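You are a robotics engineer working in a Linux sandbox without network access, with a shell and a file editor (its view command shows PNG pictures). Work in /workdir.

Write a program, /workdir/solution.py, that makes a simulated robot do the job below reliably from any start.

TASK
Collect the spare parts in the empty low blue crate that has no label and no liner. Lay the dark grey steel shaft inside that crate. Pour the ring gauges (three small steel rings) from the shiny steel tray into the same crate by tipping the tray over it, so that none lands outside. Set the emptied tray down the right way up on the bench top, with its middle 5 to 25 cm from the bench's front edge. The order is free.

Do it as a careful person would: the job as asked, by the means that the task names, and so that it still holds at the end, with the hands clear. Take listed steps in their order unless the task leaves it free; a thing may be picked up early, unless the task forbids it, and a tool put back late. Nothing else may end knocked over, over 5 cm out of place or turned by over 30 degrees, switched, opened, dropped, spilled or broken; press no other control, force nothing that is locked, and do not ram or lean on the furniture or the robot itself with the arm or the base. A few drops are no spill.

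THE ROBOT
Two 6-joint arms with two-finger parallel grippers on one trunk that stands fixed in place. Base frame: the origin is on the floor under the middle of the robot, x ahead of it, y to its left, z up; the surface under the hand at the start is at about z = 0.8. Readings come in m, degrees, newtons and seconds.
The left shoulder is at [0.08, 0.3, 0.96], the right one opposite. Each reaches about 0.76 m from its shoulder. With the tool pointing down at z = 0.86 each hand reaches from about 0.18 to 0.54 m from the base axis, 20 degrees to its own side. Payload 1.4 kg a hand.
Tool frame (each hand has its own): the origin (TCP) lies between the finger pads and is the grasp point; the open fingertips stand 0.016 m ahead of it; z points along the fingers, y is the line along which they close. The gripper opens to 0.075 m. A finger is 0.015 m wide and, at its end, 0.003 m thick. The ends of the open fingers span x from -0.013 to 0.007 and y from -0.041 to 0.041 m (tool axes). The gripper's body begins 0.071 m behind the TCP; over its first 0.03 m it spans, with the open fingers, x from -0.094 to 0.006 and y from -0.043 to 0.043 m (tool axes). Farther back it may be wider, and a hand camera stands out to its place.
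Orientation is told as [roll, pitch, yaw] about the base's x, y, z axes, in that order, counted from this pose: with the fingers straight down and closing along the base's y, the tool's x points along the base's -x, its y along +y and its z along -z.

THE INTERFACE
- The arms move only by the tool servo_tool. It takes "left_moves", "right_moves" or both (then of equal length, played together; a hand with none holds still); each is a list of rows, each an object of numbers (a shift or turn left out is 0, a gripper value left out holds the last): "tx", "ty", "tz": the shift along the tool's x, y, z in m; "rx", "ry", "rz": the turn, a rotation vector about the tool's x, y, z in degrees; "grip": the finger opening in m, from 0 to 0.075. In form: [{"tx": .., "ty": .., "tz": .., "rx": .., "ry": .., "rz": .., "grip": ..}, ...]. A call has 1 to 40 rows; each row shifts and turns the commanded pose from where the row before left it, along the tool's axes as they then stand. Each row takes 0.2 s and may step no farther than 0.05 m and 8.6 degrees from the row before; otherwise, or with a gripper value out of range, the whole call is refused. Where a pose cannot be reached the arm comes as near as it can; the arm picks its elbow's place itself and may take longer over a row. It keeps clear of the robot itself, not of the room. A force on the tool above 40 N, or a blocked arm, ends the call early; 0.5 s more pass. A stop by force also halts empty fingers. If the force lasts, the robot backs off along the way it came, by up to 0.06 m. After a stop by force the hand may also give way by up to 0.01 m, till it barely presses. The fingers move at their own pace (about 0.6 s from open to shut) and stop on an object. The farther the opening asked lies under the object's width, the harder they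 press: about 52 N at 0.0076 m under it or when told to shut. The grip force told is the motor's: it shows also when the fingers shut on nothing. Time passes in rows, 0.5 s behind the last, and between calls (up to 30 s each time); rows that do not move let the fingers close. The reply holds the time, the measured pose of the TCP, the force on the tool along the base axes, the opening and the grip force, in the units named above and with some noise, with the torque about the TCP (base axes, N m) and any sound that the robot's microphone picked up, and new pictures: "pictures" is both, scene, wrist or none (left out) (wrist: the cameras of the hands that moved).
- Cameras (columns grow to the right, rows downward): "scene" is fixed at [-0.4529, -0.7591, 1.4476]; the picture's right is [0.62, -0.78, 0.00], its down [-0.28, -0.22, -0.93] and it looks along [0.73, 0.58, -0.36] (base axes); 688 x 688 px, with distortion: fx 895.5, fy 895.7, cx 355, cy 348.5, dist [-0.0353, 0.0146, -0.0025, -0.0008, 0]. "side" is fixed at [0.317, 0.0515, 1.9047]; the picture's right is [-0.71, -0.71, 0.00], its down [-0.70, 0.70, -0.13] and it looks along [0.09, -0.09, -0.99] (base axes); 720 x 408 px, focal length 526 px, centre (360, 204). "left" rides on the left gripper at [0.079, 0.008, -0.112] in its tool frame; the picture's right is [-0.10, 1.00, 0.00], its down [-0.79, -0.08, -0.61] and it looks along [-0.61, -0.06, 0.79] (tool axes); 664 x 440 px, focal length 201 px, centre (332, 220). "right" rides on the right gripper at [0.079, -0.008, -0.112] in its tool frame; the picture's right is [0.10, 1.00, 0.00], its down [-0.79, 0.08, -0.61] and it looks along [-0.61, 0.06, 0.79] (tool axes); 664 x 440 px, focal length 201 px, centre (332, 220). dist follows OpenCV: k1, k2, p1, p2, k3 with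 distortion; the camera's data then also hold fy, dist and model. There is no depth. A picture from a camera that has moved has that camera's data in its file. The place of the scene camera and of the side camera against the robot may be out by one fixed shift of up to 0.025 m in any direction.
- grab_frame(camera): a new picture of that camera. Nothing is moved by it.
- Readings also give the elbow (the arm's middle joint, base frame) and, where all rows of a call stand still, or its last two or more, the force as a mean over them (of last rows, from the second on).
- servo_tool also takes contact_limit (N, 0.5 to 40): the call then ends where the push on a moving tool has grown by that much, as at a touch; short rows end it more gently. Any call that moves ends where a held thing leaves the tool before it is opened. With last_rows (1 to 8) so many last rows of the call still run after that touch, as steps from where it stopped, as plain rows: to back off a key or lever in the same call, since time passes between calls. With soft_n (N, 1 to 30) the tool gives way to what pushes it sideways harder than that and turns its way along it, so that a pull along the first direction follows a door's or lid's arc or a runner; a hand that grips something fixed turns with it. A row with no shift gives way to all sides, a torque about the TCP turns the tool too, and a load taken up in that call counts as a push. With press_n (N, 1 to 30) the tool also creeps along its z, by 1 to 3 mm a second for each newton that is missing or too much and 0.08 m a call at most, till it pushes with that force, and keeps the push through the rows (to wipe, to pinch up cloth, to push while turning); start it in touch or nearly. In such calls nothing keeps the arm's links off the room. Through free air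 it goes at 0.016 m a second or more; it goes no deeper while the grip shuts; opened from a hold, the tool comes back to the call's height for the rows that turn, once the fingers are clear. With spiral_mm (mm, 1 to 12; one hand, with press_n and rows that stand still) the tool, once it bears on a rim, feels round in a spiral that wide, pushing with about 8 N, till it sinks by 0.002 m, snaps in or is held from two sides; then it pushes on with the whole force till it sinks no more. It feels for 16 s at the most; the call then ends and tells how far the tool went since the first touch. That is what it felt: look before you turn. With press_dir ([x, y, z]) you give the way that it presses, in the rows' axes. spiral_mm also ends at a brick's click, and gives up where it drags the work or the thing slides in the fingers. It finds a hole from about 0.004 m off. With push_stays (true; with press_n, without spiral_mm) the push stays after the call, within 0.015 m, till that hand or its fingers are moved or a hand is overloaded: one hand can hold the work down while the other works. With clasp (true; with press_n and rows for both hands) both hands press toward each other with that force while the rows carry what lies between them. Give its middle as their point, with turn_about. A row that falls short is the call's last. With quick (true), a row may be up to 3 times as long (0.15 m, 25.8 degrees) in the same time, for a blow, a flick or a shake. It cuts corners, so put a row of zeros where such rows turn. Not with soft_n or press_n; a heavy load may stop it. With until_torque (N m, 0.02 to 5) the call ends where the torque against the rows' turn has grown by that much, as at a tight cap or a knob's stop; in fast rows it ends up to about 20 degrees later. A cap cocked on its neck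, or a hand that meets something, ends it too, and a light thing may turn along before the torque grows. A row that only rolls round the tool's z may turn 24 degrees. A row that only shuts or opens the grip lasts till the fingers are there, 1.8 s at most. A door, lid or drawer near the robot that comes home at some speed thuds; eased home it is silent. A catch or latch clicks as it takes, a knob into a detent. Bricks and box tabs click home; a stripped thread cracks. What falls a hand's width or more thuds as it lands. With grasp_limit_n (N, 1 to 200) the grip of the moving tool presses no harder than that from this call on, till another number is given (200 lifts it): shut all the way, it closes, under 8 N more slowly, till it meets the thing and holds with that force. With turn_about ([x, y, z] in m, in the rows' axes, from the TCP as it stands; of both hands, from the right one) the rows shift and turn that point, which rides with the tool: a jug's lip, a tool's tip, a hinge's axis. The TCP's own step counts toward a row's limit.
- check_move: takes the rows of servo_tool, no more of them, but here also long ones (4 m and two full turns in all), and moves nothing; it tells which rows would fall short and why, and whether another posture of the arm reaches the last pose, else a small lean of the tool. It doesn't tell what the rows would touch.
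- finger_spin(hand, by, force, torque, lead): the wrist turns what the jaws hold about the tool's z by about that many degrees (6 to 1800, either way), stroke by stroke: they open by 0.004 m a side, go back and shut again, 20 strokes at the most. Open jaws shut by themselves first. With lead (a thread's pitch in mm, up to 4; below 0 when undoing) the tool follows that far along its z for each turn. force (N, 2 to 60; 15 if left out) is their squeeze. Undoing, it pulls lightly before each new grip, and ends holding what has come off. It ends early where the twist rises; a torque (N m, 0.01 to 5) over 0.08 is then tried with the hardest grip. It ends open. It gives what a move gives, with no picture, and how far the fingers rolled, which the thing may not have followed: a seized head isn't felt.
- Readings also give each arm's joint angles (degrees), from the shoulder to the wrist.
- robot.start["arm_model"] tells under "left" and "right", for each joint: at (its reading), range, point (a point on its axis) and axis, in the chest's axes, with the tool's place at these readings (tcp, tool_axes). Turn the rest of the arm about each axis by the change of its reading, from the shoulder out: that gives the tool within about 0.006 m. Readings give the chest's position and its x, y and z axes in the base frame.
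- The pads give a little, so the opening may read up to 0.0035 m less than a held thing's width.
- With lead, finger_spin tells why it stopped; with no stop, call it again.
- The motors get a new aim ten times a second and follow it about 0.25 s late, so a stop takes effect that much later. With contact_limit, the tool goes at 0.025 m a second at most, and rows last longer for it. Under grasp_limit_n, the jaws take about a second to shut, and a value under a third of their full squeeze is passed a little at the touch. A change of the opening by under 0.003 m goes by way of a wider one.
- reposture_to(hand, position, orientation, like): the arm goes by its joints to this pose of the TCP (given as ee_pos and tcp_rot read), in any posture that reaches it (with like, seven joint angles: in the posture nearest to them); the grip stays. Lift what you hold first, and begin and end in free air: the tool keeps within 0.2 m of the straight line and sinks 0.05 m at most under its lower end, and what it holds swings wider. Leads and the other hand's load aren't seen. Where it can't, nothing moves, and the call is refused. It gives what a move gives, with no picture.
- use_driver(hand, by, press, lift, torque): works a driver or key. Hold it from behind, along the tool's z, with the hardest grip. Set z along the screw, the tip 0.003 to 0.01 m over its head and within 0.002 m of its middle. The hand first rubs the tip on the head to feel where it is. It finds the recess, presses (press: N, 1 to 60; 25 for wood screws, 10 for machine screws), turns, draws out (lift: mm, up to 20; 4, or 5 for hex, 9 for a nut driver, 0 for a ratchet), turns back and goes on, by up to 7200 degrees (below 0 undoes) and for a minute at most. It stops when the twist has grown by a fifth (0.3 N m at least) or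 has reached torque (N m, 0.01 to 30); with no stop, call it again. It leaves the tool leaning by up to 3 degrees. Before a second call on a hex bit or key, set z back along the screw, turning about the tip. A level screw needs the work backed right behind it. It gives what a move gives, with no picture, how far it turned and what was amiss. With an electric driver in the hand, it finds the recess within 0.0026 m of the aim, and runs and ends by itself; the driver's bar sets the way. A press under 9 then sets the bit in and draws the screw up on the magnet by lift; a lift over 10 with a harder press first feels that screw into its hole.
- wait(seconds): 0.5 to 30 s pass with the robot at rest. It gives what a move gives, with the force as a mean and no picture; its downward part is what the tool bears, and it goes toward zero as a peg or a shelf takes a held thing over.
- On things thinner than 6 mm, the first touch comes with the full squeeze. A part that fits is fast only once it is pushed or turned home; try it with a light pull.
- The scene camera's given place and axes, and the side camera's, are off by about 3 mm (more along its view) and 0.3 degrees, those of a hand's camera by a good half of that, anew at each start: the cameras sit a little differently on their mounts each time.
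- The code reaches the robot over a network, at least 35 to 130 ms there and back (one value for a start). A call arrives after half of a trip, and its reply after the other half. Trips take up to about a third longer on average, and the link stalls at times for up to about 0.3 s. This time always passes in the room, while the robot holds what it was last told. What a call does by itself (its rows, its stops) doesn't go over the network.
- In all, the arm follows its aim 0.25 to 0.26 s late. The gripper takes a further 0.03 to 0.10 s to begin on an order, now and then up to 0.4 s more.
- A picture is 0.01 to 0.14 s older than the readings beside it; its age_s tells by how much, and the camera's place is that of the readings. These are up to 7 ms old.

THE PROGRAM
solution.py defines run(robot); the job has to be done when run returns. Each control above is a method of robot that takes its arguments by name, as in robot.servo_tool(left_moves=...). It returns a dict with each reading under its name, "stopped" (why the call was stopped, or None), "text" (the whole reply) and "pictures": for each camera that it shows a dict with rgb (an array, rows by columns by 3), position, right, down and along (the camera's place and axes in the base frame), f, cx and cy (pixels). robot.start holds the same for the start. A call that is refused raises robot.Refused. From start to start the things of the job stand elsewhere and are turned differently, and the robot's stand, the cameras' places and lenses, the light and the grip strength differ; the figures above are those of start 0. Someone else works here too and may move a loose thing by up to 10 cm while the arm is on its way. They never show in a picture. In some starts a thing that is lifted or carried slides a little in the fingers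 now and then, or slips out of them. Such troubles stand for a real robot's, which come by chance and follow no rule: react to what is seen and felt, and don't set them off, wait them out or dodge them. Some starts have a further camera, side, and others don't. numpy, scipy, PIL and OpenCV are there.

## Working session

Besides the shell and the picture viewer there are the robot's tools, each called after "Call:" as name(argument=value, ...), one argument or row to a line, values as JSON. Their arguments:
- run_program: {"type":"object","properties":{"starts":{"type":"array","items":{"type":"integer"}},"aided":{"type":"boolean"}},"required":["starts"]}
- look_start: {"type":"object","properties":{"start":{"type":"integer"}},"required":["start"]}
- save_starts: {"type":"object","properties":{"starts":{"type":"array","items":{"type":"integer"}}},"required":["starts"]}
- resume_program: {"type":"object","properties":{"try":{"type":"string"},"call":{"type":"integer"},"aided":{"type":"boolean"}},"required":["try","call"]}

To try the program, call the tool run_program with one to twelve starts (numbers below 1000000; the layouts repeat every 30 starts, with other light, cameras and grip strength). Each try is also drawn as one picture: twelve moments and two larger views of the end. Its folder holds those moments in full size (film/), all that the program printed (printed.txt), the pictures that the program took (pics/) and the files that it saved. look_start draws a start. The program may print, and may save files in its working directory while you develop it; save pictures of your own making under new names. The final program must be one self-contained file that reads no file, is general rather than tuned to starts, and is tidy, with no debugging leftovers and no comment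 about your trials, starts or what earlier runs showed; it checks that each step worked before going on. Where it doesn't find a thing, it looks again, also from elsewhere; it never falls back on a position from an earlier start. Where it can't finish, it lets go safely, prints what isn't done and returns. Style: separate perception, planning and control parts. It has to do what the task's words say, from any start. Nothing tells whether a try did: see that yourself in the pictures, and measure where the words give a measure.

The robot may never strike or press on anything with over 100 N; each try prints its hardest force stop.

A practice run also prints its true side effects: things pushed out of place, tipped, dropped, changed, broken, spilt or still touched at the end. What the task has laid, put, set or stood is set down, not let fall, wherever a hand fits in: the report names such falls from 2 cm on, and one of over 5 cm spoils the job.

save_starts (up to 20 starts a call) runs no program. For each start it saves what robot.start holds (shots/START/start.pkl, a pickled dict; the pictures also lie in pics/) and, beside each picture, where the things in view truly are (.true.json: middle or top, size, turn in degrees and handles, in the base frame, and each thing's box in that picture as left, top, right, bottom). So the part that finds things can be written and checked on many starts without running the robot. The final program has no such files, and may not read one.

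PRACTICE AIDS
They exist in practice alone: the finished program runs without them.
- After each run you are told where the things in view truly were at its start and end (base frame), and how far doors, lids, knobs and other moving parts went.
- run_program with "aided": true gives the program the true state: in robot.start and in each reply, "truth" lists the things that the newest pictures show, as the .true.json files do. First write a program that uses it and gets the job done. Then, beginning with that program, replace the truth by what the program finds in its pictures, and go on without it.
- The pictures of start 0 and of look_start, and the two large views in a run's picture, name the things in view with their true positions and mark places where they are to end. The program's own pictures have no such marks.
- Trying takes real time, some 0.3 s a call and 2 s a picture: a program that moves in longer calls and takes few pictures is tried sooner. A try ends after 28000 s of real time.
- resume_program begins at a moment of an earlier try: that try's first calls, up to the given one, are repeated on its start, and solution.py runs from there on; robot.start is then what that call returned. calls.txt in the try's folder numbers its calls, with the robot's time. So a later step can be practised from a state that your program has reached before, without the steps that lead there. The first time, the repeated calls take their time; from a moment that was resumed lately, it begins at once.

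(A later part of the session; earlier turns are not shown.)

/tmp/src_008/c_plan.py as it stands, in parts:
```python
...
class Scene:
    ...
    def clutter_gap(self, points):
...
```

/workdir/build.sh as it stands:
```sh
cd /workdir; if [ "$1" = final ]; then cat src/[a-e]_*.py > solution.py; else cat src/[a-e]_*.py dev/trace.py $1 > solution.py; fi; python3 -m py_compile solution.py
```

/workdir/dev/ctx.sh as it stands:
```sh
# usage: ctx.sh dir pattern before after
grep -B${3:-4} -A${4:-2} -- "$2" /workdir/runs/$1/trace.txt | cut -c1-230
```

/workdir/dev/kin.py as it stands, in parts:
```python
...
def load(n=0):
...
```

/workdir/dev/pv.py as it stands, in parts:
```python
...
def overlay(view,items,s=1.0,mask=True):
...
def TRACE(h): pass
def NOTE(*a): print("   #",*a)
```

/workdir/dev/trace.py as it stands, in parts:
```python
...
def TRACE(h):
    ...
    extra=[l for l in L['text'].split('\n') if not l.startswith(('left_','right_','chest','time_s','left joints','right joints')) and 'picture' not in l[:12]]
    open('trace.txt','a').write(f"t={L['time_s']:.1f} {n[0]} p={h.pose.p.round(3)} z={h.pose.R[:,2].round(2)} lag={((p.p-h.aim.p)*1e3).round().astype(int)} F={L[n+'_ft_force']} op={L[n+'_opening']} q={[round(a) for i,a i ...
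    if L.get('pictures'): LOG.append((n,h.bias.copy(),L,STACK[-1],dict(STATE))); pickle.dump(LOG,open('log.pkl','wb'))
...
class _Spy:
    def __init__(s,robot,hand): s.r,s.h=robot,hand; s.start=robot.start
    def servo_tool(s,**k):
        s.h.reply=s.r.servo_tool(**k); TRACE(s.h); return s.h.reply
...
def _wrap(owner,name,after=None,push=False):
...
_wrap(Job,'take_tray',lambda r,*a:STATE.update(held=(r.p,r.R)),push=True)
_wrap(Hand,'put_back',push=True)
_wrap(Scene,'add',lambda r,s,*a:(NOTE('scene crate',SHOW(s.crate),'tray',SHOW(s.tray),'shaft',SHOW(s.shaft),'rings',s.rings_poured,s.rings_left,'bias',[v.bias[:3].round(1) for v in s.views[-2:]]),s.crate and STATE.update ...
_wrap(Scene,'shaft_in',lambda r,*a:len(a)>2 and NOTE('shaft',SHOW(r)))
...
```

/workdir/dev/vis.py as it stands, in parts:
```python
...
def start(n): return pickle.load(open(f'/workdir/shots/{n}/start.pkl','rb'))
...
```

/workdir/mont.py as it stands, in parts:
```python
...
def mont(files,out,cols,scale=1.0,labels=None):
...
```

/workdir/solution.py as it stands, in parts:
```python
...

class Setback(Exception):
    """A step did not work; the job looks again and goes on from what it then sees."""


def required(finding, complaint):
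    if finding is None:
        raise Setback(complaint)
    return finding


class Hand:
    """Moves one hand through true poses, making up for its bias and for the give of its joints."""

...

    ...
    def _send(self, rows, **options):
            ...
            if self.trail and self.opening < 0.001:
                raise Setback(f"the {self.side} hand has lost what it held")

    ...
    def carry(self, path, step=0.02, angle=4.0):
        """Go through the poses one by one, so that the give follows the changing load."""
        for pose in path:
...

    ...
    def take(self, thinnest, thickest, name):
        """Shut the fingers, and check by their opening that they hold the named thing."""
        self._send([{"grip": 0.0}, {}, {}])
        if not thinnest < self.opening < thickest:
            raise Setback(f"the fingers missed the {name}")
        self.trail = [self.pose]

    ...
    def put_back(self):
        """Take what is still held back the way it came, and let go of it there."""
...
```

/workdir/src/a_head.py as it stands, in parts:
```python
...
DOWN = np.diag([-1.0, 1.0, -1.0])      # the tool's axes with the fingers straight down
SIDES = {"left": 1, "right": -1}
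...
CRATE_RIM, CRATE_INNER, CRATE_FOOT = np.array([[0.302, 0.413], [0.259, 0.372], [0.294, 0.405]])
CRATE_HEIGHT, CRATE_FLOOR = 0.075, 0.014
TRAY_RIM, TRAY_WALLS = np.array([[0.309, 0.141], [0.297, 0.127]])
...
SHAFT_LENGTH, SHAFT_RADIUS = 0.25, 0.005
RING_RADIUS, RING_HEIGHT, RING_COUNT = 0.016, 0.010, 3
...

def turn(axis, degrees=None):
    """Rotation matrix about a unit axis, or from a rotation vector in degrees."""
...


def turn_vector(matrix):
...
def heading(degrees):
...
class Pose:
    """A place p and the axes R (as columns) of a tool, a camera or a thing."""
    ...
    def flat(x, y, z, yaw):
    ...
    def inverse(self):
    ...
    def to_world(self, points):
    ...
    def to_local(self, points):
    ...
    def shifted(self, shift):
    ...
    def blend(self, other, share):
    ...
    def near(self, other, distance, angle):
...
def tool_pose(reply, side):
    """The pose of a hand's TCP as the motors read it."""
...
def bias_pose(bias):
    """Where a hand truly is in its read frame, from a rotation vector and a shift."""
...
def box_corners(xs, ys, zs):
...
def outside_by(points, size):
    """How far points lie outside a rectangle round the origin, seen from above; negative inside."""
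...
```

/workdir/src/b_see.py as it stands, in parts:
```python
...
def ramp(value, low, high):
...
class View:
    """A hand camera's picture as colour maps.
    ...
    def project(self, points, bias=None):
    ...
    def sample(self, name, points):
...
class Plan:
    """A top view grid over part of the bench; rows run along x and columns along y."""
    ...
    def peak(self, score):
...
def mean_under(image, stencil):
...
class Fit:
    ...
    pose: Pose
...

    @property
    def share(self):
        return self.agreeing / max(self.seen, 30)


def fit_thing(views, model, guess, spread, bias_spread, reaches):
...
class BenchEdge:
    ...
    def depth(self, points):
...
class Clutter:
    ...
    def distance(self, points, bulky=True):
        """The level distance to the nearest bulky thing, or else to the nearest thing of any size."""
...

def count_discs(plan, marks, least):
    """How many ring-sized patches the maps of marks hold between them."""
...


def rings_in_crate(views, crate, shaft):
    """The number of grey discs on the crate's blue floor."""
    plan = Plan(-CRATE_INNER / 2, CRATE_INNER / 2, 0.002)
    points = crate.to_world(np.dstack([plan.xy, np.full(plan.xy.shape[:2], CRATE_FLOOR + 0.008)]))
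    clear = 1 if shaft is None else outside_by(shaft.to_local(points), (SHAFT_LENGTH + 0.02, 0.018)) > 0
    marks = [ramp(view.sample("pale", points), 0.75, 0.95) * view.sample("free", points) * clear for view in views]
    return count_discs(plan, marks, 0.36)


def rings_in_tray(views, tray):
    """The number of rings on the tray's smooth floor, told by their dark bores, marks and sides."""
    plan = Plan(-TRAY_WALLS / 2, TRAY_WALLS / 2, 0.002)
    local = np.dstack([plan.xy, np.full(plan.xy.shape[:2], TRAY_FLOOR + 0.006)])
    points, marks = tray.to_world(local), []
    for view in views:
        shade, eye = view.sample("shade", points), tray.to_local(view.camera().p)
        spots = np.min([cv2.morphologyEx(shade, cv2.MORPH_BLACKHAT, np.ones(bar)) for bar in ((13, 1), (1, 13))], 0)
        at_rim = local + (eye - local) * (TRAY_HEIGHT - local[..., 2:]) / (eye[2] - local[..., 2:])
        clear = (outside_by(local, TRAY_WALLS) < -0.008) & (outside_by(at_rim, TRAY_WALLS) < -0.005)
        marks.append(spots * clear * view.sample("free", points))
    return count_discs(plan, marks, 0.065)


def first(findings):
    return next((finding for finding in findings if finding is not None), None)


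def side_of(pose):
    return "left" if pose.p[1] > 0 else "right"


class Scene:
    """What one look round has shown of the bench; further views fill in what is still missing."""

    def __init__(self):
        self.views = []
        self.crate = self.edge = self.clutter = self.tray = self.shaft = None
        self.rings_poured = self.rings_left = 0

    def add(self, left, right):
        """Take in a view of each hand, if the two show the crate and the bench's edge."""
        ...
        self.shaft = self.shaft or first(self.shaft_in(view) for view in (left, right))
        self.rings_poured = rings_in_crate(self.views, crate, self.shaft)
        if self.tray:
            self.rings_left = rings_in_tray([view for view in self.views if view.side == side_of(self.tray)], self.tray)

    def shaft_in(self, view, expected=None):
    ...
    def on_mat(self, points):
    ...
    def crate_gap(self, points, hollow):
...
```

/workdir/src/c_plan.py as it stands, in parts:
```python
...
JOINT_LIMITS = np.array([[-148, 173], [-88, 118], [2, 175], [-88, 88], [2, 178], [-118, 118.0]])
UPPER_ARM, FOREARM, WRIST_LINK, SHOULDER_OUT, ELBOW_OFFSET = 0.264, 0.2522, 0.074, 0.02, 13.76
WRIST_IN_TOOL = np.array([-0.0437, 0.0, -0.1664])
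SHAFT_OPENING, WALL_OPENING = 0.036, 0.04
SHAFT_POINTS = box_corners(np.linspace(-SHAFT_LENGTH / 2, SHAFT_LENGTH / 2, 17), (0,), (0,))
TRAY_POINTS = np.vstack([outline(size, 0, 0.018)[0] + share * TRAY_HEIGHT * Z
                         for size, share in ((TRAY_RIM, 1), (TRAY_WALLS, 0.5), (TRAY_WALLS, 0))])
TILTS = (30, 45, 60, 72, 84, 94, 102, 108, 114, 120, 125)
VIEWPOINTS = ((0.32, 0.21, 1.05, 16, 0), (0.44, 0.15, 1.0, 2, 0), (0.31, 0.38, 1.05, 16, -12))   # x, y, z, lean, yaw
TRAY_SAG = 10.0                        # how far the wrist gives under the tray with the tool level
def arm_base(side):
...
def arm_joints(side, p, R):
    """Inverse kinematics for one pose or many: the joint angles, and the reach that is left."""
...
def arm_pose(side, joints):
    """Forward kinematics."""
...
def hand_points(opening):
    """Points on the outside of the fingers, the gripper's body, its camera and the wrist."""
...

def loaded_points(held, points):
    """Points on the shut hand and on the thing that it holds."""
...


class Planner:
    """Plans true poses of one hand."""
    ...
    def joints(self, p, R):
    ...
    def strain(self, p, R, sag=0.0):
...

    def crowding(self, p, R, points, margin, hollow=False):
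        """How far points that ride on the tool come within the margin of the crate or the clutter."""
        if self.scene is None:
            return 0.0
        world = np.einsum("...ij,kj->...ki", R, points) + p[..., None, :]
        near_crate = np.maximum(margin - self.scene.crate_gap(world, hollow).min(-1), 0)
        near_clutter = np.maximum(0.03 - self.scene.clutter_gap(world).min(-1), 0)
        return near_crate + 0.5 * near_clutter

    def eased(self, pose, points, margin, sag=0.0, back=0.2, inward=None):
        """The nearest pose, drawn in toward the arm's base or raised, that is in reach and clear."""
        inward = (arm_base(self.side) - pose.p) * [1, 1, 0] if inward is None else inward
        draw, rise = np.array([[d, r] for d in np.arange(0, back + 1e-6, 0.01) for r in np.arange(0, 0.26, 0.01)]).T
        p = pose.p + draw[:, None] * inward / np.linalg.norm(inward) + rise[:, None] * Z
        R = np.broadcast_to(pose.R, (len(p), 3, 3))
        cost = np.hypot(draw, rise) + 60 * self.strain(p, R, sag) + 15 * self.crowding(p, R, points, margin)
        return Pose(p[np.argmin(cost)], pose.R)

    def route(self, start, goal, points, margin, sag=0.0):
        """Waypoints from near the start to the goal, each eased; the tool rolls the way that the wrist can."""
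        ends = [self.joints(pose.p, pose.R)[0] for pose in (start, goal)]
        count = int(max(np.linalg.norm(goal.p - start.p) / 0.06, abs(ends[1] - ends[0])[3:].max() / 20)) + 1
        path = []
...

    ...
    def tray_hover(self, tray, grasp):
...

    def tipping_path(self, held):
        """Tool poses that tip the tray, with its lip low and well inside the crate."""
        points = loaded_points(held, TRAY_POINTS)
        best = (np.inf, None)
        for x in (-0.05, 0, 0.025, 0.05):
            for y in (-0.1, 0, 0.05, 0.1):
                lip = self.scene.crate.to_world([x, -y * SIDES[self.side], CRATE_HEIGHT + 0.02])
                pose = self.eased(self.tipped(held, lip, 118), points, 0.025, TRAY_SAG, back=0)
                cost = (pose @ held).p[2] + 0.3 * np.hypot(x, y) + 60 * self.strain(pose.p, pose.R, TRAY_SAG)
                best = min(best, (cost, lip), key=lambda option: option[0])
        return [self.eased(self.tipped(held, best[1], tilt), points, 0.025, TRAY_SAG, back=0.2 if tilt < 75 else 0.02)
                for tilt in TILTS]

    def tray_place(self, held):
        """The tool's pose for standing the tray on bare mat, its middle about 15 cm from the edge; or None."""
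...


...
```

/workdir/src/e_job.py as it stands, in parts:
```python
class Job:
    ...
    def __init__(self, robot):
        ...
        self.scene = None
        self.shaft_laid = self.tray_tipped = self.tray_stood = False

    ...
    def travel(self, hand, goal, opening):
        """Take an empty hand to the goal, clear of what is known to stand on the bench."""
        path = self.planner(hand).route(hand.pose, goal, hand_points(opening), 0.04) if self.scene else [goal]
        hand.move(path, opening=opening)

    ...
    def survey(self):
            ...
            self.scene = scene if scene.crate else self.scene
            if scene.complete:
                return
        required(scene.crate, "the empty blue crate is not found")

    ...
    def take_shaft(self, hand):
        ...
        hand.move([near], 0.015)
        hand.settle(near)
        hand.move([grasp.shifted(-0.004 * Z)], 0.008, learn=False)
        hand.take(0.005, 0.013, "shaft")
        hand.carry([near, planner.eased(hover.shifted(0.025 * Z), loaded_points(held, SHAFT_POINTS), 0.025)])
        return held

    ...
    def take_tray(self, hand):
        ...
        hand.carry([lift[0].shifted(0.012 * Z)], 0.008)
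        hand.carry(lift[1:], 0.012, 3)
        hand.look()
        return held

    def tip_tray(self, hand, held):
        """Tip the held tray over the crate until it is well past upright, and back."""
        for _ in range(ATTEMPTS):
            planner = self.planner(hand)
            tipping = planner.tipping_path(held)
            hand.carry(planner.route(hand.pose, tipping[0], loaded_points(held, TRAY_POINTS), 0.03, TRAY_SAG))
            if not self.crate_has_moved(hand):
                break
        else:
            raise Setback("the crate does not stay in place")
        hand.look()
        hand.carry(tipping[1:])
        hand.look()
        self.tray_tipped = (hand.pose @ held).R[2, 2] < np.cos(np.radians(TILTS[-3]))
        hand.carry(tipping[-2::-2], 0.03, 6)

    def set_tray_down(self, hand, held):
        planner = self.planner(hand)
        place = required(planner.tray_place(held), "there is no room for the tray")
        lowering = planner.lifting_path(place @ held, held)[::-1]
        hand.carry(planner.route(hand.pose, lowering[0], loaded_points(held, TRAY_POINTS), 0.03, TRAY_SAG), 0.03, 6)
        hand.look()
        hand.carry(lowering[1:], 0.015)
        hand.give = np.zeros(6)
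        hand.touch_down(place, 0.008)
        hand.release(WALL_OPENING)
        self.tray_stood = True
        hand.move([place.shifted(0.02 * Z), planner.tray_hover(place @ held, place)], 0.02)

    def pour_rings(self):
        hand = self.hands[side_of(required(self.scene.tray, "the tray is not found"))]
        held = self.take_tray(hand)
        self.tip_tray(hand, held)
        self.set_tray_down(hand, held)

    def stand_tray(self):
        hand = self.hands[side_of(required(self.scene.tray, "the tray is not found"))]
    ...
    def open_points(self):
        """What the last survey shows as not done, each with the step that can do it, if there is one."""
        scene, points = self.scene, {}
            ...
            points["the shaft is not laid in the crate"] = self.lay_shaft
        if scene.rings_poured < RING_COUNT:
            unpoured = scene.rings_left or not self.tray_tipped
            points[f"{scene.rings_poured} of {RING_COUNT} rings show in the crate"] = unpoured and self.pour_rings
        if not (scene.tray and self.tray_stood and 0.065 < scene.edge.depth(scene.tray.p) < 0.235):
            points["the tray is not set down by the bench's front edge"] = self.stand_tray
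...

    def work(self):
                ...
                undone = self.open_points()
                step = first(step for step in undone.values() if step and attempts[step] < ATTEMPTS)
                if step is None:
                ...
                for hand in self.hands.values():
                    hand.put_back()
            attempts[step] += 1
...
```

```bash
cd /workdir/dev; cat > s13.py <<'E'
from pv import *
log=pickle.load(open('/workdir/runs/009_start92/log.pkl','rb'))
V=[View(r,n,np.zeros(6)) for n,b,r,*_ in log[:2]]
s=Scene(); s.add(*V)
R=[l for l in log if l[0]=='right' and l[3] in('take_tray','tip_tray','set_tray_down')]
held=Pose(*R[-1][4]['held']); P=Planner('right',R[-1][1],s)
for p in P.tipping_path(held):
    W=p.to_world(loaded_points(held,TRAY_POINTS))
    print(p.p,P.joints(p.p,p.R)[0].round(),round(float(P.strain(p.p,p.R,10)),4),s.crate_gap(W,False).min().round(3),s.crate.to_local((p@held).to_world([-.155,0,.045])))
ims=[]
for n,b,r,st,_ in R[1:]:
    v=View(r,n,b); ims.append(overlay(v,[(tray_edges,v.read@bias_pose(b)@held)]))
mont(ims,'/workdir/v/a.png',2,1)
E
python3 s13.py
```

```text
[0.541 0.005 0.938] [32. 66. 14. 76. 89.  1.] 0.0339 -0.016 [-0.118 -0.009  0.095]
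[0.536 0.002 1.008] [32. 45. 41. 55. 89.  1.] 0.0 0.032 [-0.11  -0.004  0.135]
[0.585 0.033 1.022] [32. 45. 46. 35. 89.  1.] 0.0 0.033 [-0.042  0.04   0.125]
[0.634 0.064 1.027] [32. 53. 40. 21. 89.  1.] 0.0 0.032 [0.025 0.084 0.115]
[0.638 0.067 1.027] [32. 46. 63. -7. 89.  1.] 0.0 0.03 [0.05  0.1   0.105]
[0.62  0.055 1.031] [ 32.  39.  83. -30.  88.   1.] 0.0 0.03 [0.05  0.1   0.105]
[0.605 0.046 1.031] [ 32.  37.  94. -48.  88.   1.] 0.0 0.03 [0.05  0.1   0.105]
[0.594 0.039 1.03 ] [ 32.  38. 101. -60.  88.   1.] 0.0 0.029 [0.05  0.1   0.105]
[0.583 0.032 1.038] [ 32.  38. 105. -71.  88.   2.] 0.0 0.026 [0.05  0.1   0.115]
[0.573 0.025 1.084] [ 32.  34. 107. -74.  88.   2.] 0.0 0.062 [0.05  0.1   0.165]
[0.564 0.019 1.129] [ 32.  30. 106. -75.  88.   2.] 0.0 0.102 [0.05  0.1   0.215]
```

View /workdir/v/a.png

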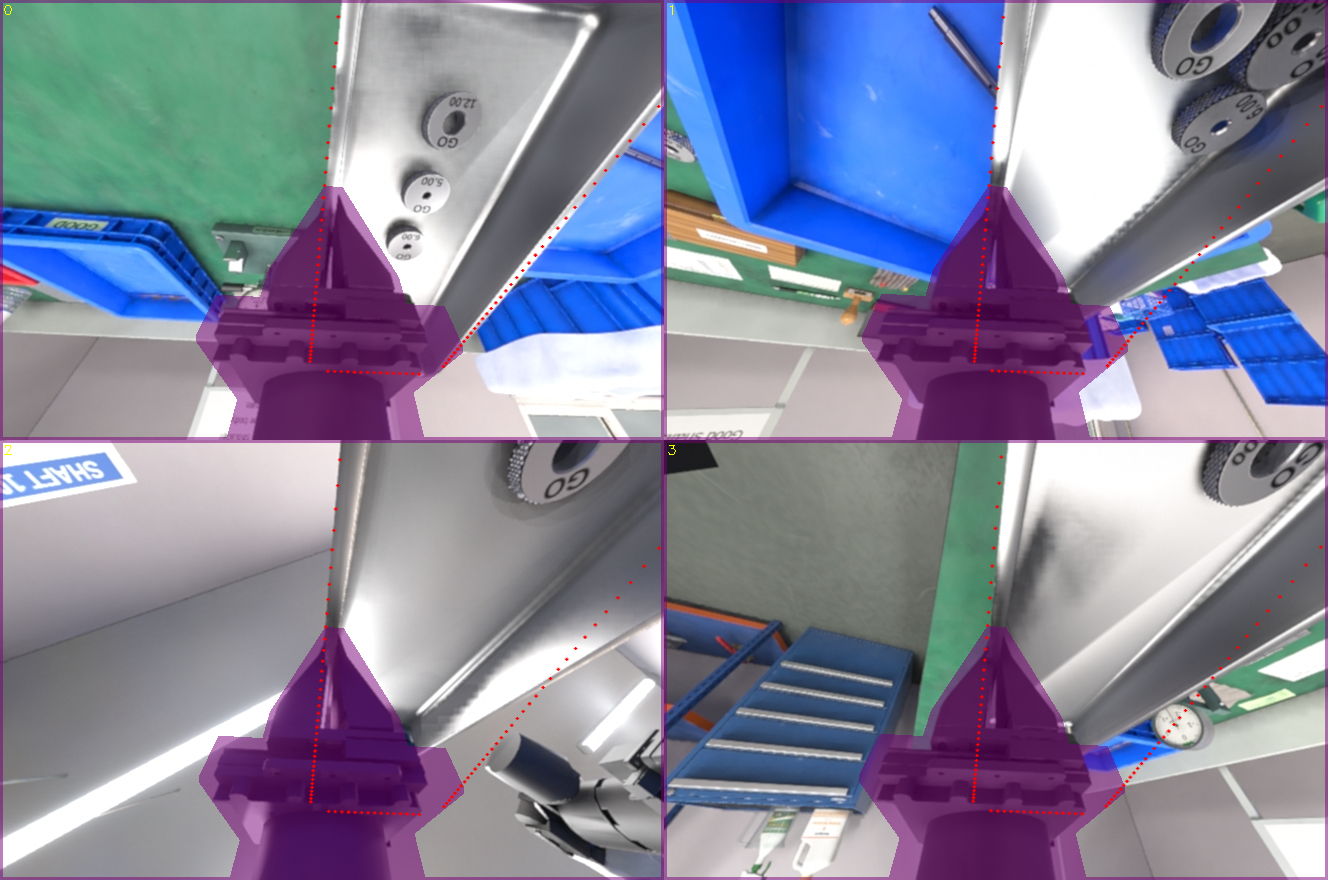

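```bash
cd /workdir; python3 - <<'E'
b=open('src/b_see.py').read()
i,j=b.index('def count_discs'),b.index('def first(')
b=b[:i]+'''def rings_in_crate(views, crate, shaft):
    """The number of grey discs on the crate's blue floor."""
    plan = Plan(-CRATE_INNER / 2, CRATE_INNER / 2, 0.002)
    points = crate.to_world(np.dstack([plan.xy, np.full(plan.xy.shape[:2], CRATE_FLOOR + 0.008)]))
    clear = True if shaft is None else outside_by(shaft.to_local(points), (SHAFT_LENGTH + 0.02, 0.018)) > 0
    greys = [ramp(view.sample("pale", points), 0.75, 0.95) * view.sample("free", points) for view in views]
    ticks = np.arange(-8, 9) * plan.step
    disc = (np.hypot(*np.meshgrid(ticks, ticks)) < RING_RADIUS - 0.001).astype(np.float32)
    for count in range(RING_COUNT):
        score, place = plan.peak(np.max([mean_under(grey * clear, disc) for grey in greys], 0))
        if score < 0.36:
            return count
        clear = clear & (np.linalg.norm(plan.xy - place, axis=-1) > RING_RADIUS + 0.005)
    return RING_COUNT


def turn_in_hand(view, held):
    """How far the tray has turned about the fingers' closing axis from its pose held in the tool.

    At the right angle, the edges of the wall opposite the fingers run straight along the model's.
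    """
    tool = view.read @ bias_pose(view.bias)
    along, up = np.arange(-0.12, 0.14, 0.004), np.arange(-0.008, 0.06, 0.001)
    wall = box_corners(along, (-np.sign(held.inverse().p[1]) * TRAY_WALLS[1] / 2,), up).reshape(len(along), -1, 3)

    def alignment(angle):
        points = (tool @ Pose(np.zeros(3), turn(Y, angle)) @ held).to_world(wall)
        free = view.sample("free", points) > 0.99
        slope = np.tanh(8 * np.diff(view.sample("shade", points))) * free[:, 1:] * free[:, :-1]
        return (slope.sum(0) ** 2).sum() / max((slope ** 2).sum(), 1) / np.sqrt(free.mean() + 0.1)

    return max(np.arange(-30.0, 31), key=alignment)


'''+b[j:]
b=b.replace("        self.rings_poured = self.rings_left = 0\n","        self.rings = 0\n")
b=b.replace('''        self.rings_poured = rings_in_crate(self.views, crate, self.shaft)
        if self.tray:
            self.rings_left = rings_in_tray([view for view in self.views if view.side == side_of(self.tray)], self.tray)
''','''        self.rings = rings_in_crate(self.views, crate, self.shaft)
''')
b=b.replace('''    @property
    def complete(self):
        return bool(self.tray and self.shaft) and self.rings_poured + self.rings_left >= RING_COUNT

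''','')
open('src/b_see.py','w').write(b)
E
cd dev; cat > s14.py <<'E'
from pv import *
for f in sorted(glob.glob('/workdir/runs/%s*/log.pkl'%sys.argv[1])):
    log=pickle.load(open(f,'rb')); out=[]
    for k,(n,b,r,st,S) in enumerate(log):
        if n=='right' and st in('take_tray','tip_tray','set_tray_down') and r['right_opening']<.01:
            held=Pose(*next(l[4]['held'] for l in log[k:] if l[3] in('tip_tray','set_tray_down','survey') and 'held' in l[4]))
            out.append((st[:3],int(turn_in_hand(View(r,n,b),held))))
    print(f[-20:-8],*out)
E
python3 s14.py 009
```

```text
009_start100 ('tak', 2) ('tip', 1) ('tip', 1) ('set', 2)
009_start101 ('tak', 1) ('tip', 20) ('tak', 1) ('tip', 12) ('tip', 11) ('set', 23)
/009_start90 ('tak', 0) ('tip', 0) ('tip', 1) ('set', 2)
/009_start91 ('tak', 0) ('tip', -1) ('tip', 1) ('set', 3)
/009_start92 ('tak', 0) ('tip', 19) ('tip', 19) ('set', 20)
/009_start93 ('tak', 0) ('tip', 0) ('tip', 2) ('set', 5)
/009_start94 ('tak', -1) ('tip', -1) ('tip', 1) ('set', 3)
/009_start95 ('tak', 1) ('tip', 0) ('tip', 2) ('set', 1)
/009_start96 ('tak', 1) ('tip', 0) ('tip', 1) ('set', 3)
/009_start97 ('tak', 0) ('tip', 2) ('tip', 3) ('set', 6)
/009_start98 ('tak', 0) ('tip', 0) ('tip', 1) ('set', 0)
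/009_start99 ('tak', 0) ('tip', -1) ('tip', -1) ('set', 0)
```

```bash
cd /workdir; python3 - <<'E'
a=open('src/a_head.py').read()
a=a.replace('''def turn(axis, degrees=None):''','''class Setback(Exception):
    """A step did not work or cannot be done; the job looks again and goes on from what it then sees."""


def required(finding, complaint):
    if finding is None:
        raise Setback(complaint)
    return finding


def turn(axis, degrees=None):''',1)
open('src/a_head.py','w').write(a)

c=open('src/c_plan.py').read()
c=c.replace("TILTS = (30, 45, 60, 72, 84, 94, 102, 108, 114, 120, 125)","SAFE_TILTS, POURING_TILTS = (45, 60, 72), (84, 94, 102, 108, 114, 120, 125)    # rings leave past upright")
c=c.replace('''def loaded_points(held, points):''','''def motor_points(side, p, R):
    """Points round the motor that stands out from the wrist and does not roll with the tool."""
    joints = arm_joints(side, p, R)[0]
    angles = np.stack([-SIDES[side] * joints[..., 0], joints[..., 1:4].sum(-1)], -1)
    motor = box_corners((-0.06, -0.105), (-0.03, 0.03), (-0.03, 0.03))
    return riding(p + R @ WRIST_IN_TOOL, Rotation.from_euler("ZY", angles, degrees=True).as_matrix(), motor)


def riding(p, R, points):
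    return np.einsum("...ij,kj->...ki", R, points) + p[..., None, :]


def loaded_points(held, points):''')
i,j=c.index('    def crowding('),c.index('    def route(')
c=c[:i]+'''    def crowding(self, p, R, points, margin, hollow=False):
        """How far points that ride on the tool come within the margin of the crate or the clutter."""
        if self.scene is None:
            return np.zeros(len(p))
        world = riding(p, R, points)
        near_crate = margin - self.scene.crate_gap(world, hollow).min(-1)
        near_clutter = 0.03 - self.scene.clutter_gap(np.hstack([world, motor_points(self.side, p, R)])).min(-1)
        return np.maximum(near_crate, 0) + 0.5 * np.maximum(near_clutter, 0)

    def eased(self, pose, points, margin, sag=0.0, back=0.35, inward=None):
        """The nearest pose, drawn in toward the arm's base or raised, that is in reach and clear."""
        inward = (arm_base(self.side) - pose.p) * [1, 1, 0] if inward is None else inward
        draw, rise, _ = box_corners(np.arange(0, back + 1e-6, 0.01), np.arange(0, 0.26, 0.01), (0,)).T
        p = pose.p + draw[:, None] * inward / np.linalg.norm(inward) + rise[:, None] * Z
        R = np.broadcast_to(pose.R, (len(p), 3, 3))
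        strain, crowding = self.strain(p, R, sag), self.crowding(p, R, points, margin)
        best = np.argmin(np.hypot(draw, rise) + 60 * strain + 15 * crowding)
        if strain[best] > 0.015 or crowding[best] > margin:
            raise Setback(f"there is no free way for the {self.side} hand")
        return Pose(p[best], pose.R)

'''+c[j:]
i,j=c.index('    def tipping_path('),c.index('    def tray_place(')
c=c[:i]+'''    def tipping_path(self, held):
        """Tool poses that tip the tray with its lip low and well inside the crate: up to and past upright."""
        points, options = loaded_points(held, TRAY_POINTS), []
        for x, y, z in box_corners((0, 0.025, 0.05), (-0.05, 0, 0.05, 0.1), (CRATE_HEIGHT + 0.02,)):
            lip = self.scene.crate.to_world([x, -y * SIDES[self.side], z])
            with suppress(Setback):
                pose = self.eased(self.tipped(held, lip, 114), points, 0.025, TRAY_SAG, back=0)
                upright = self.tipped(held, lip, POURING_TILTS[0])
                options.append(((pose @ held).p[2] + 0.15 * abs(y) - 0.3 * x + 3 * self.strain(upright.p, upright.R), lip))
        lip = required(min(options, key=lambda option: option[0], default=None), "the crate is out of reach")[1]
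        return ([self.eased(self.tipped(held, lip, tilt), points, 0.025, TRAY_SAG) for tilt in SAFE_TILTS],
                [self.eased(self.tipped(held, lip, tilt), points, 0.025, TRAY_SAG, back=0.02) for tilt in POURING_TILTS])

'''+c[j:]
open('src/c_plan.py','w').write(c)
E
cat > src/d_ctl.py <<'E'
# ======================================================================================
# Control
# ======================================================================================

ATTEMPTS = 4
MOST_ROWS = 40


class Hand:
    """Moves one hand through true poses, making up for its bias and for the give of its joints."""

    def __init__(self, robot, side):
        self.robot, self.side, self.reply = robot, side, robot.start
        self.bias = np.zeros(6)
        self.aim = tool_pose(self.reply, side)         # the pose that the robot was last told
        self.give = np.zeros(6)                        # joint angles reached, less those told
        self.trail = []                                # the poses passed since a thing was taken

    @property
    def pose(self):
        return tool_pose(self.reply, self.side) @ bias_pose(self.bias)

    @property
    def opening(self):
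        return self.reply[self.side + "_opening"]

    @property
    def holding(self):
        return bool(self.trail) and self.opening > 0.001

    def _joints(self, pose):
        return arm_joints(self.side, pose.p, pose.R)[0]

    def _aim_for(self, pose):
        """What to tell the robot so that the hand truly comes to the pose."""
        joints = self._joints(pose @ bias_pose(self.bias).inverse()) - self.give
        joints = np.clip(joints, JOINT_LIMITS[:, 0] + 1, JOINT_LIMITS[:, 1] - 1)
        joints[2] = max(joints[2], ELBOW_OFFSET + 12)
        return arm_pose(self.side, joints)

    def _rows(self, path, step, angle):
        """Rows that lead through the poses, each within the step and the angle."""
        rows = []
        for pose in path:
            start, self.aim = self.aim, self._aim_for(pose)
            whole = start.inverse() @ self.aim
            count = int(np.ceil(max(np.linalg.norm(whole.p) / step, np.linalg.norm(turn_vector(whole.R)) / angle, 1)))
            for k in range(count):
                move = start.blend(self.aim, k / count).inverse() @ start.blend(self.aim, (k + 1) / count)
                values = map(float, [*move.p, *turn_vector(move.R)])
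                rows.append(dict(zip(("tx", "ty", "tz", "rx", "ry", "rz"), values)))
        return rows

    def _send(self, rows, **options):
        for begin in range(0, len(rows), MOST_ROWS):
            try:
                self.reply = self.robot.servo_tool(**{self.side + "_moves": rows[begin:begin + MOST_ROWS]}, **options)
            except self.robot.Refused as refusal:
                raise Setback(f"a move was refused: {refusal}") from refusal
            trouble = self.reply["stopped"] or first(t for t in ("out of reach", "leant on") if t in self.reply["text"])
            if trouble:
                raise Setback(f"a move of the {self.side} hand ended badly ({trouble})")
            if self.trail and not self.holding:
                raise Setback(f"the {self.side} hand has lost what it held")

    def _arrive(self, pose):
        """Check that a move through free air has come to its pose, and note the joints' give there."""
        if np.linalg.norm(self.pose.p - pose.p) > (0.06 if self.trail else 0.028):
            raise Setback(f"something holds up the {self.side} hand")
        self.give = self._joints(tool_pose(self.reply, self.side)) - self._joints(self.aim)

    def move(self, path, step=0.04, angle=8.0, opening=None):
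        rows = self._rows(path, step, angle)
        if opening is not None:
            rows[0]["grip"] = opening
        self._send(rows)
        self._arrive(path[-1])

    def settle(self, pose, within=0.004):
        for _ in range(3):
            if np.linalg.norm(self.pose.p - pose.p) < within:
                break
            self.move([pose], 0.015, 4.0)

    def carry(self, path, step=0.02, angle=4.0):
        """Go through the poses one by one, so that the give follows the changing load."""
        for pose in path:
            self.move([pose], step, angle)
            self.trail.append(pose)

    def there_and_back(self, out, back):
        """Go out slowly, rest a second and come back, all in one call.

        With a load held far out, the joints give so much that a call ending there counts as blocked.
        """
        self._send(self._rows(out, 0.04, 4.5) + [{}] * 5 + self._rows(back, 0.045, 8.0))
        self._arrive(back[-1])

    def touch_down(self, place, depth):
        """Aim a little under the place, so that fingers or held thing come to bear on what is there."""
        self._send(self._rows([place.shifted(-depth * Z)], 0.007, 4.0))
        if self.pose.p[2] > place.p[2] + 0.018:
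            raise Setback(f"the {self.side} hand comes to rest too high")

    def take(self, thinnest, thickest, name):
        """Shut the fingers, and check by their opening that they hold the named thing."""
        self._send([{"grip": 0.0}, {}, {}])
        if not thinnest < self.opening < thickest:
            raise Setback(f"the fingers missed the {name}")
        self.trail = [self.pose]

    def set_down(self, place, opening):
        """Lower the held thing until the surface bears it, and let go."""
        self.give = np.zeros(6)
        self.touch_down(place, 0.01)
        self.release(opening)

    def release(self, opening):
        self.trail = []
        self._send([{"grip": opening}, {}, {}])

    def look(self):
        self._send([{}], pictures="wrist")
        return View(self.reply, self.side, self.bias)

    def steady(self):
        """After a stop it is unknown what pose the robot aims at: tell it outright to stay where it is."""
        self.reply = self.robot.wait(seconds=0.5)
        if not self.holding:
            self.trail, self.give = [], np.zeros(6)
        self.aim = self._aim_for(self.pose)
        angles = Rotation.from_matrix(self.aim.R @ DOWN.T).as_euler("xyz", degrees=True)
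        for _ in range(2):
            with suppress(self.robot.Refused):
                self.reply = self.robot.reposture_to(hand=self.side, position=self.aim.p.tolist(),
                                                     orientation=angles.tolist(),
                                                     like=self.reply[self.side + "_joint angles"])
                if not self.reply["stopped"]:
                    return
        self.aim = tool_pose(self.reply, self.side)

    def _insist(self, action, *arguments):
        try:
            action(*arguments)
        except Setback:
            self.steady()

    def recover(self):
        """After a setback: take what is still held back the way it came, and let go of it there."""
        self.steady()
        for pose in self.trail[:0:-1]:
            if self.holding:
                self._insist(self.move, [pose], 0.02, 4.0)
        if self.holding:
            self._insist(self.set_down, self.trail[0], SHAFT_OPENING)
        if self.holding or 0.001 < self.opening < 0.025:
            self._insist(self.release, SHAFT_OPENING)


E
python3 - <<'E'
e=open('/workdir/src/e_job.py').read()
e=e.replace("self.shaft_laid = self.tray_tipped = self.tray_stood = False","self.shaft_laid = self.tray_tipped = self.tray_stood = False      # by a hand, not by a fall")
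e=e.replace("            if scene.complete:\n","            if scene.tray and scene.shaft and (scene.rings == RING_COUNT or not self.tray_tipped):\n")
e=e.replace('''        path = self.planner(hand).route(hand.pose, goal, hand_points(opening), 0.04) if self.scene else [goal]
        hand.move(path, opening=opening)''','''        hand.move(self.planner(hand).route(hand.pose, goal, hand_points(opening), 0.04), opening=opening)''')
e=e.replace("hand.move([grasp.shifted(-0.004 * Z)], 0.008, learn=False)","hand.touch_down(grasp, 0.004)")
e=e.replace('''        hand.settle(near)
        hand.touch_down(place, 0.012)
        hand.release(0.03)
''','''        hand.settle(near)
        hand.touch_down(place, 0.012)
        hand.release(0.03)
''')
i,j=e.index("        hand.carry(lift[1:], 0.012, 3)"),e.index("    def pour_rings")
e=e[:i]+'''        hand.carry(lift[1:], 0.012, 3)
        return held

    def tray_hold(self, hand, grasped, most_turn):
        """The tray's pose in the tool as the hand's camera shows it now."""
        angle = turn_in_hand(hand.look(), grasped)
        if abs(angle) > most_turn:
            raise Setback("the tray has turned in the fingers")
        return Pose(np.zeros(3), turn(Y, angle)) @ grasped

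    def tip_tray(self, hand, grasped):
        """Tip the held tray over the crate until it is well past upright, and back."""
        held = self.tray_hold(hand, grasped, 12)
        for _ in range(ATTEMPTS):
            planner = self.planner(hand)
            rising, pouring = planner.tipping_path(held)
            hand.carry(planner.route(hand.pose, rising[0], loaded_points(held, TRAY_POINTS), 0.03, TRAY_SAG))
            before, held = held, self.tray_hold(hand, grasped, 12)
            if not self.crate_has_moved(hand) and held.near(before, 0.02, 4):
                break
        else:
            raise Setback("the crate or the tray does not stay in place")
        hand.carry(rising[1:])
        pouring = [pose.shifted(0.015 * Z) for pose in pouring]        # the arm sinks as the tool comes level
        self.tray_tipped = True
        hand.there_and_back(pouring, pouring[-3::-2] + rising[:0:-1])
        hand.carry(rising[:1])

    def set_tray_down(self, hand, grasped):
        planner, held = self.planner(hand), self.tray_hold(hand, grasped, 30)
        for _ in range(ATTEMPTS):
            place = required(planner.tray_place(held), "there is no room for the tray")
            lowering = planner.lifting_path(place @ held, held)[::-1]
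            route = planner.route(hand.pose, lowering[0], loaded_points(held, TRAY_POINTS), 0.03, TRAY_SAG)
            hand.carry(route, 0.03, 6)
            before, held = held, self.tray_hold(hand, grasped, 30)
            if held.near(before, 0.02, 4):
                break
        hand.carry(lowering[1:], 0.015)
        hand.set_down(place, WALL_OPENING)
        self.tray_stood = True
        hand.move([place.shifted(0.02 * Z), planner.tray_hover(place @ held, place)], 0.02)

'''+e[j:]
e=e.replace('''        held = self.take_tray(hand)
        self.tip_tray(hand, held)
        self.set_tray_down(hand, held)''','''        grasped = self.take_tray(hand)
        self.tip_tray(hand, grasped)
        self.set_tray_down(hand, grasped)''')
e=e.replace('''        if scene.rings_poured < RING_COUNT:
            unpoured = scene.rings_left or not self.tray_tipped
            points[f"{scene.rings_poured} of {RING_COUNT} rings show in the crate"] = unpoured and self.pour_rings
''','''        if scene.rings < RING_COUNT:
            points[f"only {scene.rings} of the {RING_COUNT} rings show in the crate"] = self.pour_rings
''')
e=e.replace("each with the step that can do it, if there is one.","each with the step that does it.").replace("if step and attempts[step]","if attempts[step]")
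e=e.replace("hand.put_back()","hand.recover()")
open('/workdir/src/e_job.py','w').write(e)
t=open('/workdir/dev/trace.py').read()
t=t.replace("'put_back'","'recover'").replace("s.rings_poured,s.rings_left","s.rings")
t=t.replace("s.start=robot.start\n","s.start=robot.start; s.Refused=robot.Refused\n    def wait(s,**k):\n        s.h.reply=s.r.wait(**k); TRACE(s.h); return s.h.reply\n    def reposture_to(s,**k):\n        NOTE('reposture'); s.h.reply=s.r.reposture_to(**k); TRACE(s.h); return s.h.reply\n")
t+="""_wrap(globals(),'turn_in_hand',lambda r,*a:NOTE('turn_in_hand',r))
_wrap(Hand,'_arrive',lambda r,h,p:np.linalg.norm(h.pose.p-p.p)>.015 and NOTE('miss','loaded' if h.trail else 'empty',round(1e3*np.linalg.norm(h.pose.p-p.p))))
"""
open('/workdir/dev/trace.py','w').write(t)
E
sh build.sh; cat > dev/sim.py <<'E'
# offline dry run of the planner on recorded scenes with moved things
from pv import *
import copy
SC='/workdir/dev/scenes.pkl'
if not os.path.exists(SC):
    out={}
    for f in sorted(glob.glob('/workdir/runs/00[79]*/log.pkl')):
        n=int(f.split('start')[1].split('/')[0])
        log=pickle.load(open(f,'rb')); V=[View(r,s,np.zeros(6)) for s,b,r,*_ in log[:2]]; s=Scene(); s.add(*V); s.views=[]; out[n]=(s.__dict__,V[0].bias,V[1].bias)
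    pickle.dump(out,open(SC,'wb'))
class FH(Hand):
    def __init__(s,side,bias,job):
        s.side,s.bias,s.job,s.give,s.trail=side,bias,job,np.zeros(6),[]; s.aim=survey_pose(side,VIEWPOINTS[0]); s.op=0;s.load=None
    pose=property(lambda s:s.aim@bias_pose(s.bias)); opening=property(lambda s:s.op)
    def _arrive(s,p): s.job.worst('miss',-np.linalg.norm(s.pose.p-p.p))
    def _rows(s,path,step,angle):
        s.cur=getattr(s,'cur',None) or s.aim
        return Hand._rows(s,path,step,angle)
    def _send(s,rows,**k):
        s.job.worst('rows',-len(rows)/1000)
        for r in rows:
            s.op=r.get('grip',s.op)
            if 'tx' in r: s.cur=s.cur@Pose(np.array([r['tx'],r['ty'],r['tz']]),turn([r['rx'],r['ry'],r['rz']]))
            T=s.cur@bias_pose(s.bias); P=T.to_world(hand_points(s.op)); sc=s.job.scene
            if s.trail and s.load is not None: P=np.vstack([P,(T@s.load[0]).to_world(s.load[1])]); s.job.worst('bench',(P[:,2].min()-.8) if T.p[2]>.87 else 1)
            s.job.worst('crate',sc.crate_gap(P,True).min()); s.job.worst('clutter',sc.clutter_gap(np.vstack([P,motor_points(s.side,T.p,T.R)])).min())
    def take(s,a,b,name):
        s.op=.005; s.trail=[s.pose]; sc=s.job.scene
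        s.load=(s.pose.inverse()@sc.shaft,SHAFT_POINTS) if name=='shaft' else (s.pose.inverse()@sc.tray,TRAY_POINTS)
        s.job.info.append(f"lean{np.degrees(np.arccos(-s.pose.R[2,2])):.0f}")
    def release(s,o):
        if s.side=='right': t=s.pose@s.load[0]; s.job.scene.tray=Pose.flat(*t.p[:2],.8,t.yaw); s.job.info.append(f"depth{s.job.scene.edge.depth(t.p):.2f}/{t.yaw:.0f}")
        s.trail=[]; s.op=o
    def there_and_back(s,out,back):
        lips=[s.job.scene.crate.to_local((p@s.load[0]).to_world(box_corners((-.155,.155),(0,),(.045,)))) for p in out]; lips=[l[np.argmin(l[:,2])] for l in lips]
        s.job.info.append(f"lip{lips[3].round(2)}..{lips[-1][2]:.2f}"); Hand.there_and_back(s,out,back)
    def look(s): return None
class FJ(Job):
    def __init__(s,scene,bl,br): s.scene=scene; s.hands={'left':FH('left',bl,s),'right':FH('right',br,s)}; s.w={}; s.info=[]
    def worst(s,k,v): s.w[k]=min(s.w.get(k,9),v)
    def look(s,h): return None
    def crate_has_moved(s,h): return False
    def tray_hold(s,h,g,m): return Pose(np.zeros(3),turn(Y,s.slide))@g
    def home(s):
        for h in s.hands.values(): s.withdraw(h); s.travel(h,survey_pose(h.side,VIEWPOINTS[0]),0.)
import pv
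def one(arg):
    n,seed,again=arg; d,bl,br=pickle.load(open(SC,'rb'))[n]; sc=Scene(); sc.__dict__=d; rng=np.random.default_rng(seed*1000+n)
    J=FJ(sc,bl,br); J.slide=0
    if seed:
        for name,pts in(('shaft',SHAFT_POINTS),('tray',TRAY_POINTS)):
            for _ in range(300):
                p=getattr(sc,name); q=Pose.flat(*(p.p+rng.uniform(.02,.1)*heading(rng.uniform(0,360))),p.yaw+rng.uniform(-15,15)); W=q.to_world(pts)
                if outside_by(sc.crate.to_local(W),CRATE_RIM).min()>.005 and sc.clutter.distance(W,False).min()>.003 and sc.edge.depth(q.p)>.05: setattr(sc,name,q); break
    sc.shaft_in=lambda v,e:sc.shaft; pv.find_tray=lambda v,e:sc.tray
    tag=f"{n}/{seed} s{sc.shaft.p[:2].round(2)} t{sc.tray.p[:2].round(2)}"
    for step in (J.lay_shaft,J.pour_rings)+((J.pour_rings,) if again else ()):
        try: step(); J.home()
        except Setback as e: J.info.append('!!'+str(e)); break
    return tag+' '+' '.join(J.info)+' '+' '.join(f"{k}{v*1000:.0f}" for k,v in J.w.items())
if __name__=='__main__':
    from multiprocessing import Pool
    ns=[n for n in pickle.load(open(SC,'rb')) if n>=90 or n%30>11]
    for l in Pool(os.cpu_count()).imap(one,[(n,int(s),len(sys.argv)>2) for s in sys.argv[1].split(',') for n in ns]): print(l)
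E
nproc; cd dev; time python3 sim.py 0 again
```

```text
2
74/0 s[0.43 0.19] t[ 0.47 -0.37] lean15 lean12 lip[0.05 0.1  0.12]..0.22 depth0.14/-75 lean16 lip[0.05 0.   0.12]..0.20 depth0.14/-75 rows-33 crate7 clutter29 miss-0 bench45
77/0 s[0.41 0.31] t[ 0.47 -0.37] leannan lean14 lip[0.05 0.1  0.12]..0.23 depth0.14/-75 lean16 lip[0.05 0.05 0.12]..0.22 depth0.14/-75 rows-33 crate27 clutter25 miss-0 bench45
78/0 s[0.43 0.39] t[ 0.42 -0.27] lean5 lean8 lip[0.05 0.1  0.12]..0.28 depth0.14/-75 lean16 lip[0.05 0.05 0.12]..0.23 depth0.14/-75 rows-33 crate30 clutter21 miss-0 bench45
100/0 s[0.49 0.38] t[ 0.47 -0.32] lean10 lean12 lip[0.05 0.   0.12]..0.22 depth0.14/-75 lean16 lip[0.05 0.   0.12]..0.18 depth0.14/-75 rows-32 crate24 clutter22 miss-0 bench45/workdir/dev/sim.py:30: RuntimeWarning: invalid value encountered in arccos
  s.job.info.append(f"lean{np.degrees(np.arccos(-s.pose.R[2,2])):.0f}")
multiprocessing.pool.RemoteTraceback: 
"""
Traceback (most recent call last):
  File "/workdir/dev/sim.py", line 56, in one
    tag=f"{n}/{seed} s{sc.shaft.p[:2].round(2)} t{sc.tray.p[:2].round(2)}"
                       ^^^^^^^^^^
AttributeError: 'NoneType' object has no attribute 'p'
"""

The above exception was the direct cause of the following exception:

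Traceback (most recent call last):
  File "/workdir/dev/sim.py", line 64, in <module>
    for l in Pool(os.cpu_count()).imap(one,[(n,int(s),len(sys.argv)>2) for s in sys.argv[1].split(',') for n in ns]): print(l)
             ~~~~~~~~~~~~~~~~~~~~~~~~~^^^^^^^^^^^^^^^^^^^^^^^^^^^^^^^^^^^^^^^^^^^^^^^^^^^^^^^^^^^^^^^^^^^^^^^^^^^^^^
AttributeError: 'NoneType' object has no attribute 'p'

real	3m15.892s
user	3m28.039s
sys	0m10.465s
```

```bash
cd /workdir/dev; grep -h 'scene crate' ../runs/009_start101/trace.txt | cut -c1-130; grep -c 'scene crate' ../runs/009*/trace.txt | tr '\n' ' ' | sed 's/..\/runs\/009_//g; s/\/trace.txt//g'; cat > s15.py <<'E'
from pv import *
log=pickle.load(open('/workdir/runs/009_start101/log.pkl','rb'))
V=[View(r,n,np.zeros(6)) for n,b,r,*_ in log[:2]]
s=Scene(); s.add(*V); v=V[0]
plan = Plan((0.15, -0.1), (0.8, .7), 0.001)
P=np.dstack([plan.xy,np.full(plan.xy.shape[:2],.805)])
im=cv2.remap(np.ascontiguousarray(v.rgb[...,::-1]),v.project(P).astype(np.float32),None,cv2.INTER_LINEAR)
g=np.dstack([v.sample('grey',P),v.sample('free',P)*.3,s.on_mat(plan.xy)*.4])*255
mont([im,g.astype(np.uint8)],'/workdir/v/a.png',2,.8)
E
python3 s15.py
```

```text
# scene crate None tray None shaft None rings 0 0 bias []
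# scene crate None tray None shaft None rings 0 0 bias []
# scene crate [ 0.52  -0.001  0.8  ]/0.1 tray [ 0.518 -0.32   0.8  ]/0.1 shaft [0.505 0.336 0.805]/-48.4 rings 0 3 bias [array([-0
# scene crate [0.52  0.011 0.8  ]/-0.8 tray [ 0.512 -0.313  0.8  ]/0.3 shaft [ 0.455 -0.005  0.819]/79.6 rings 0 3 bias [array([ 2
# scene crate [0.519 0.003 0.8  ]/-0.8 tray [ 0.521 -0.306  0.8  ]/-2.3 shaft [ 0.454 -0.011  0.819]/79.6 rings 0 2 bias [array([ 
# scene crate [0.53  0.001 0.8  ]/-2.0 tray [ 0.521 -0.306  0.8  ]/-2.3 shaft [ 0.454 -0.011  0.819]/79.6 rings 0 2 bias [array([ 
# scene crate [ 0.52 -0.    0.8 ]/-0.0 tray [ 0.521 -0.306  0.8  ]/-2.3 shaft [ 0.454 -0.011  0.819]/79.6 rings 0 2 bias [array([-
# scene crate [0.519 0.006 0.8  ]/-1.2 tray [ 0.5   -0.418  0.8  ]/-75.4 shaft [ 0.438 -0.008  0.819]/-92.2 rings 2 0 bias [array(
# scene crate [0.52  0.001 0.8  ]/0.7 tray [ 0.5   -0.418  0.8  ]/-75.4 shaft [ 0.438 -0.008  0.819]/-92.2 rings 3 0 bias [array([
start100:3 start101:9 start90:3 start91:5 start92:5 start93:3 start94:3 start95:5 start96:3 start97:3 start98:4 start99:3 Traceback (most recent call last):
  File "/workdir/dev/s15.py", line 8, in <module>
    g=np.dstack([v.sample('grey',P),v.sample('free',P)*.3,s.on_mat(plan.xy)*.4])*255
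                                                          ~~~~~~~~^^^^^^^^^
  File "/workdir/src/b_see.py", line 491, in on_mat
    return ((self.edge.depth(points) > 0.004) & (outside_by(self._from_crate(points), CRATE_RIM) > -0.015)
             ^^^^^^^^^^^^^^^
AttributeError: 'NoneType' object has no attribute 'depth'
```

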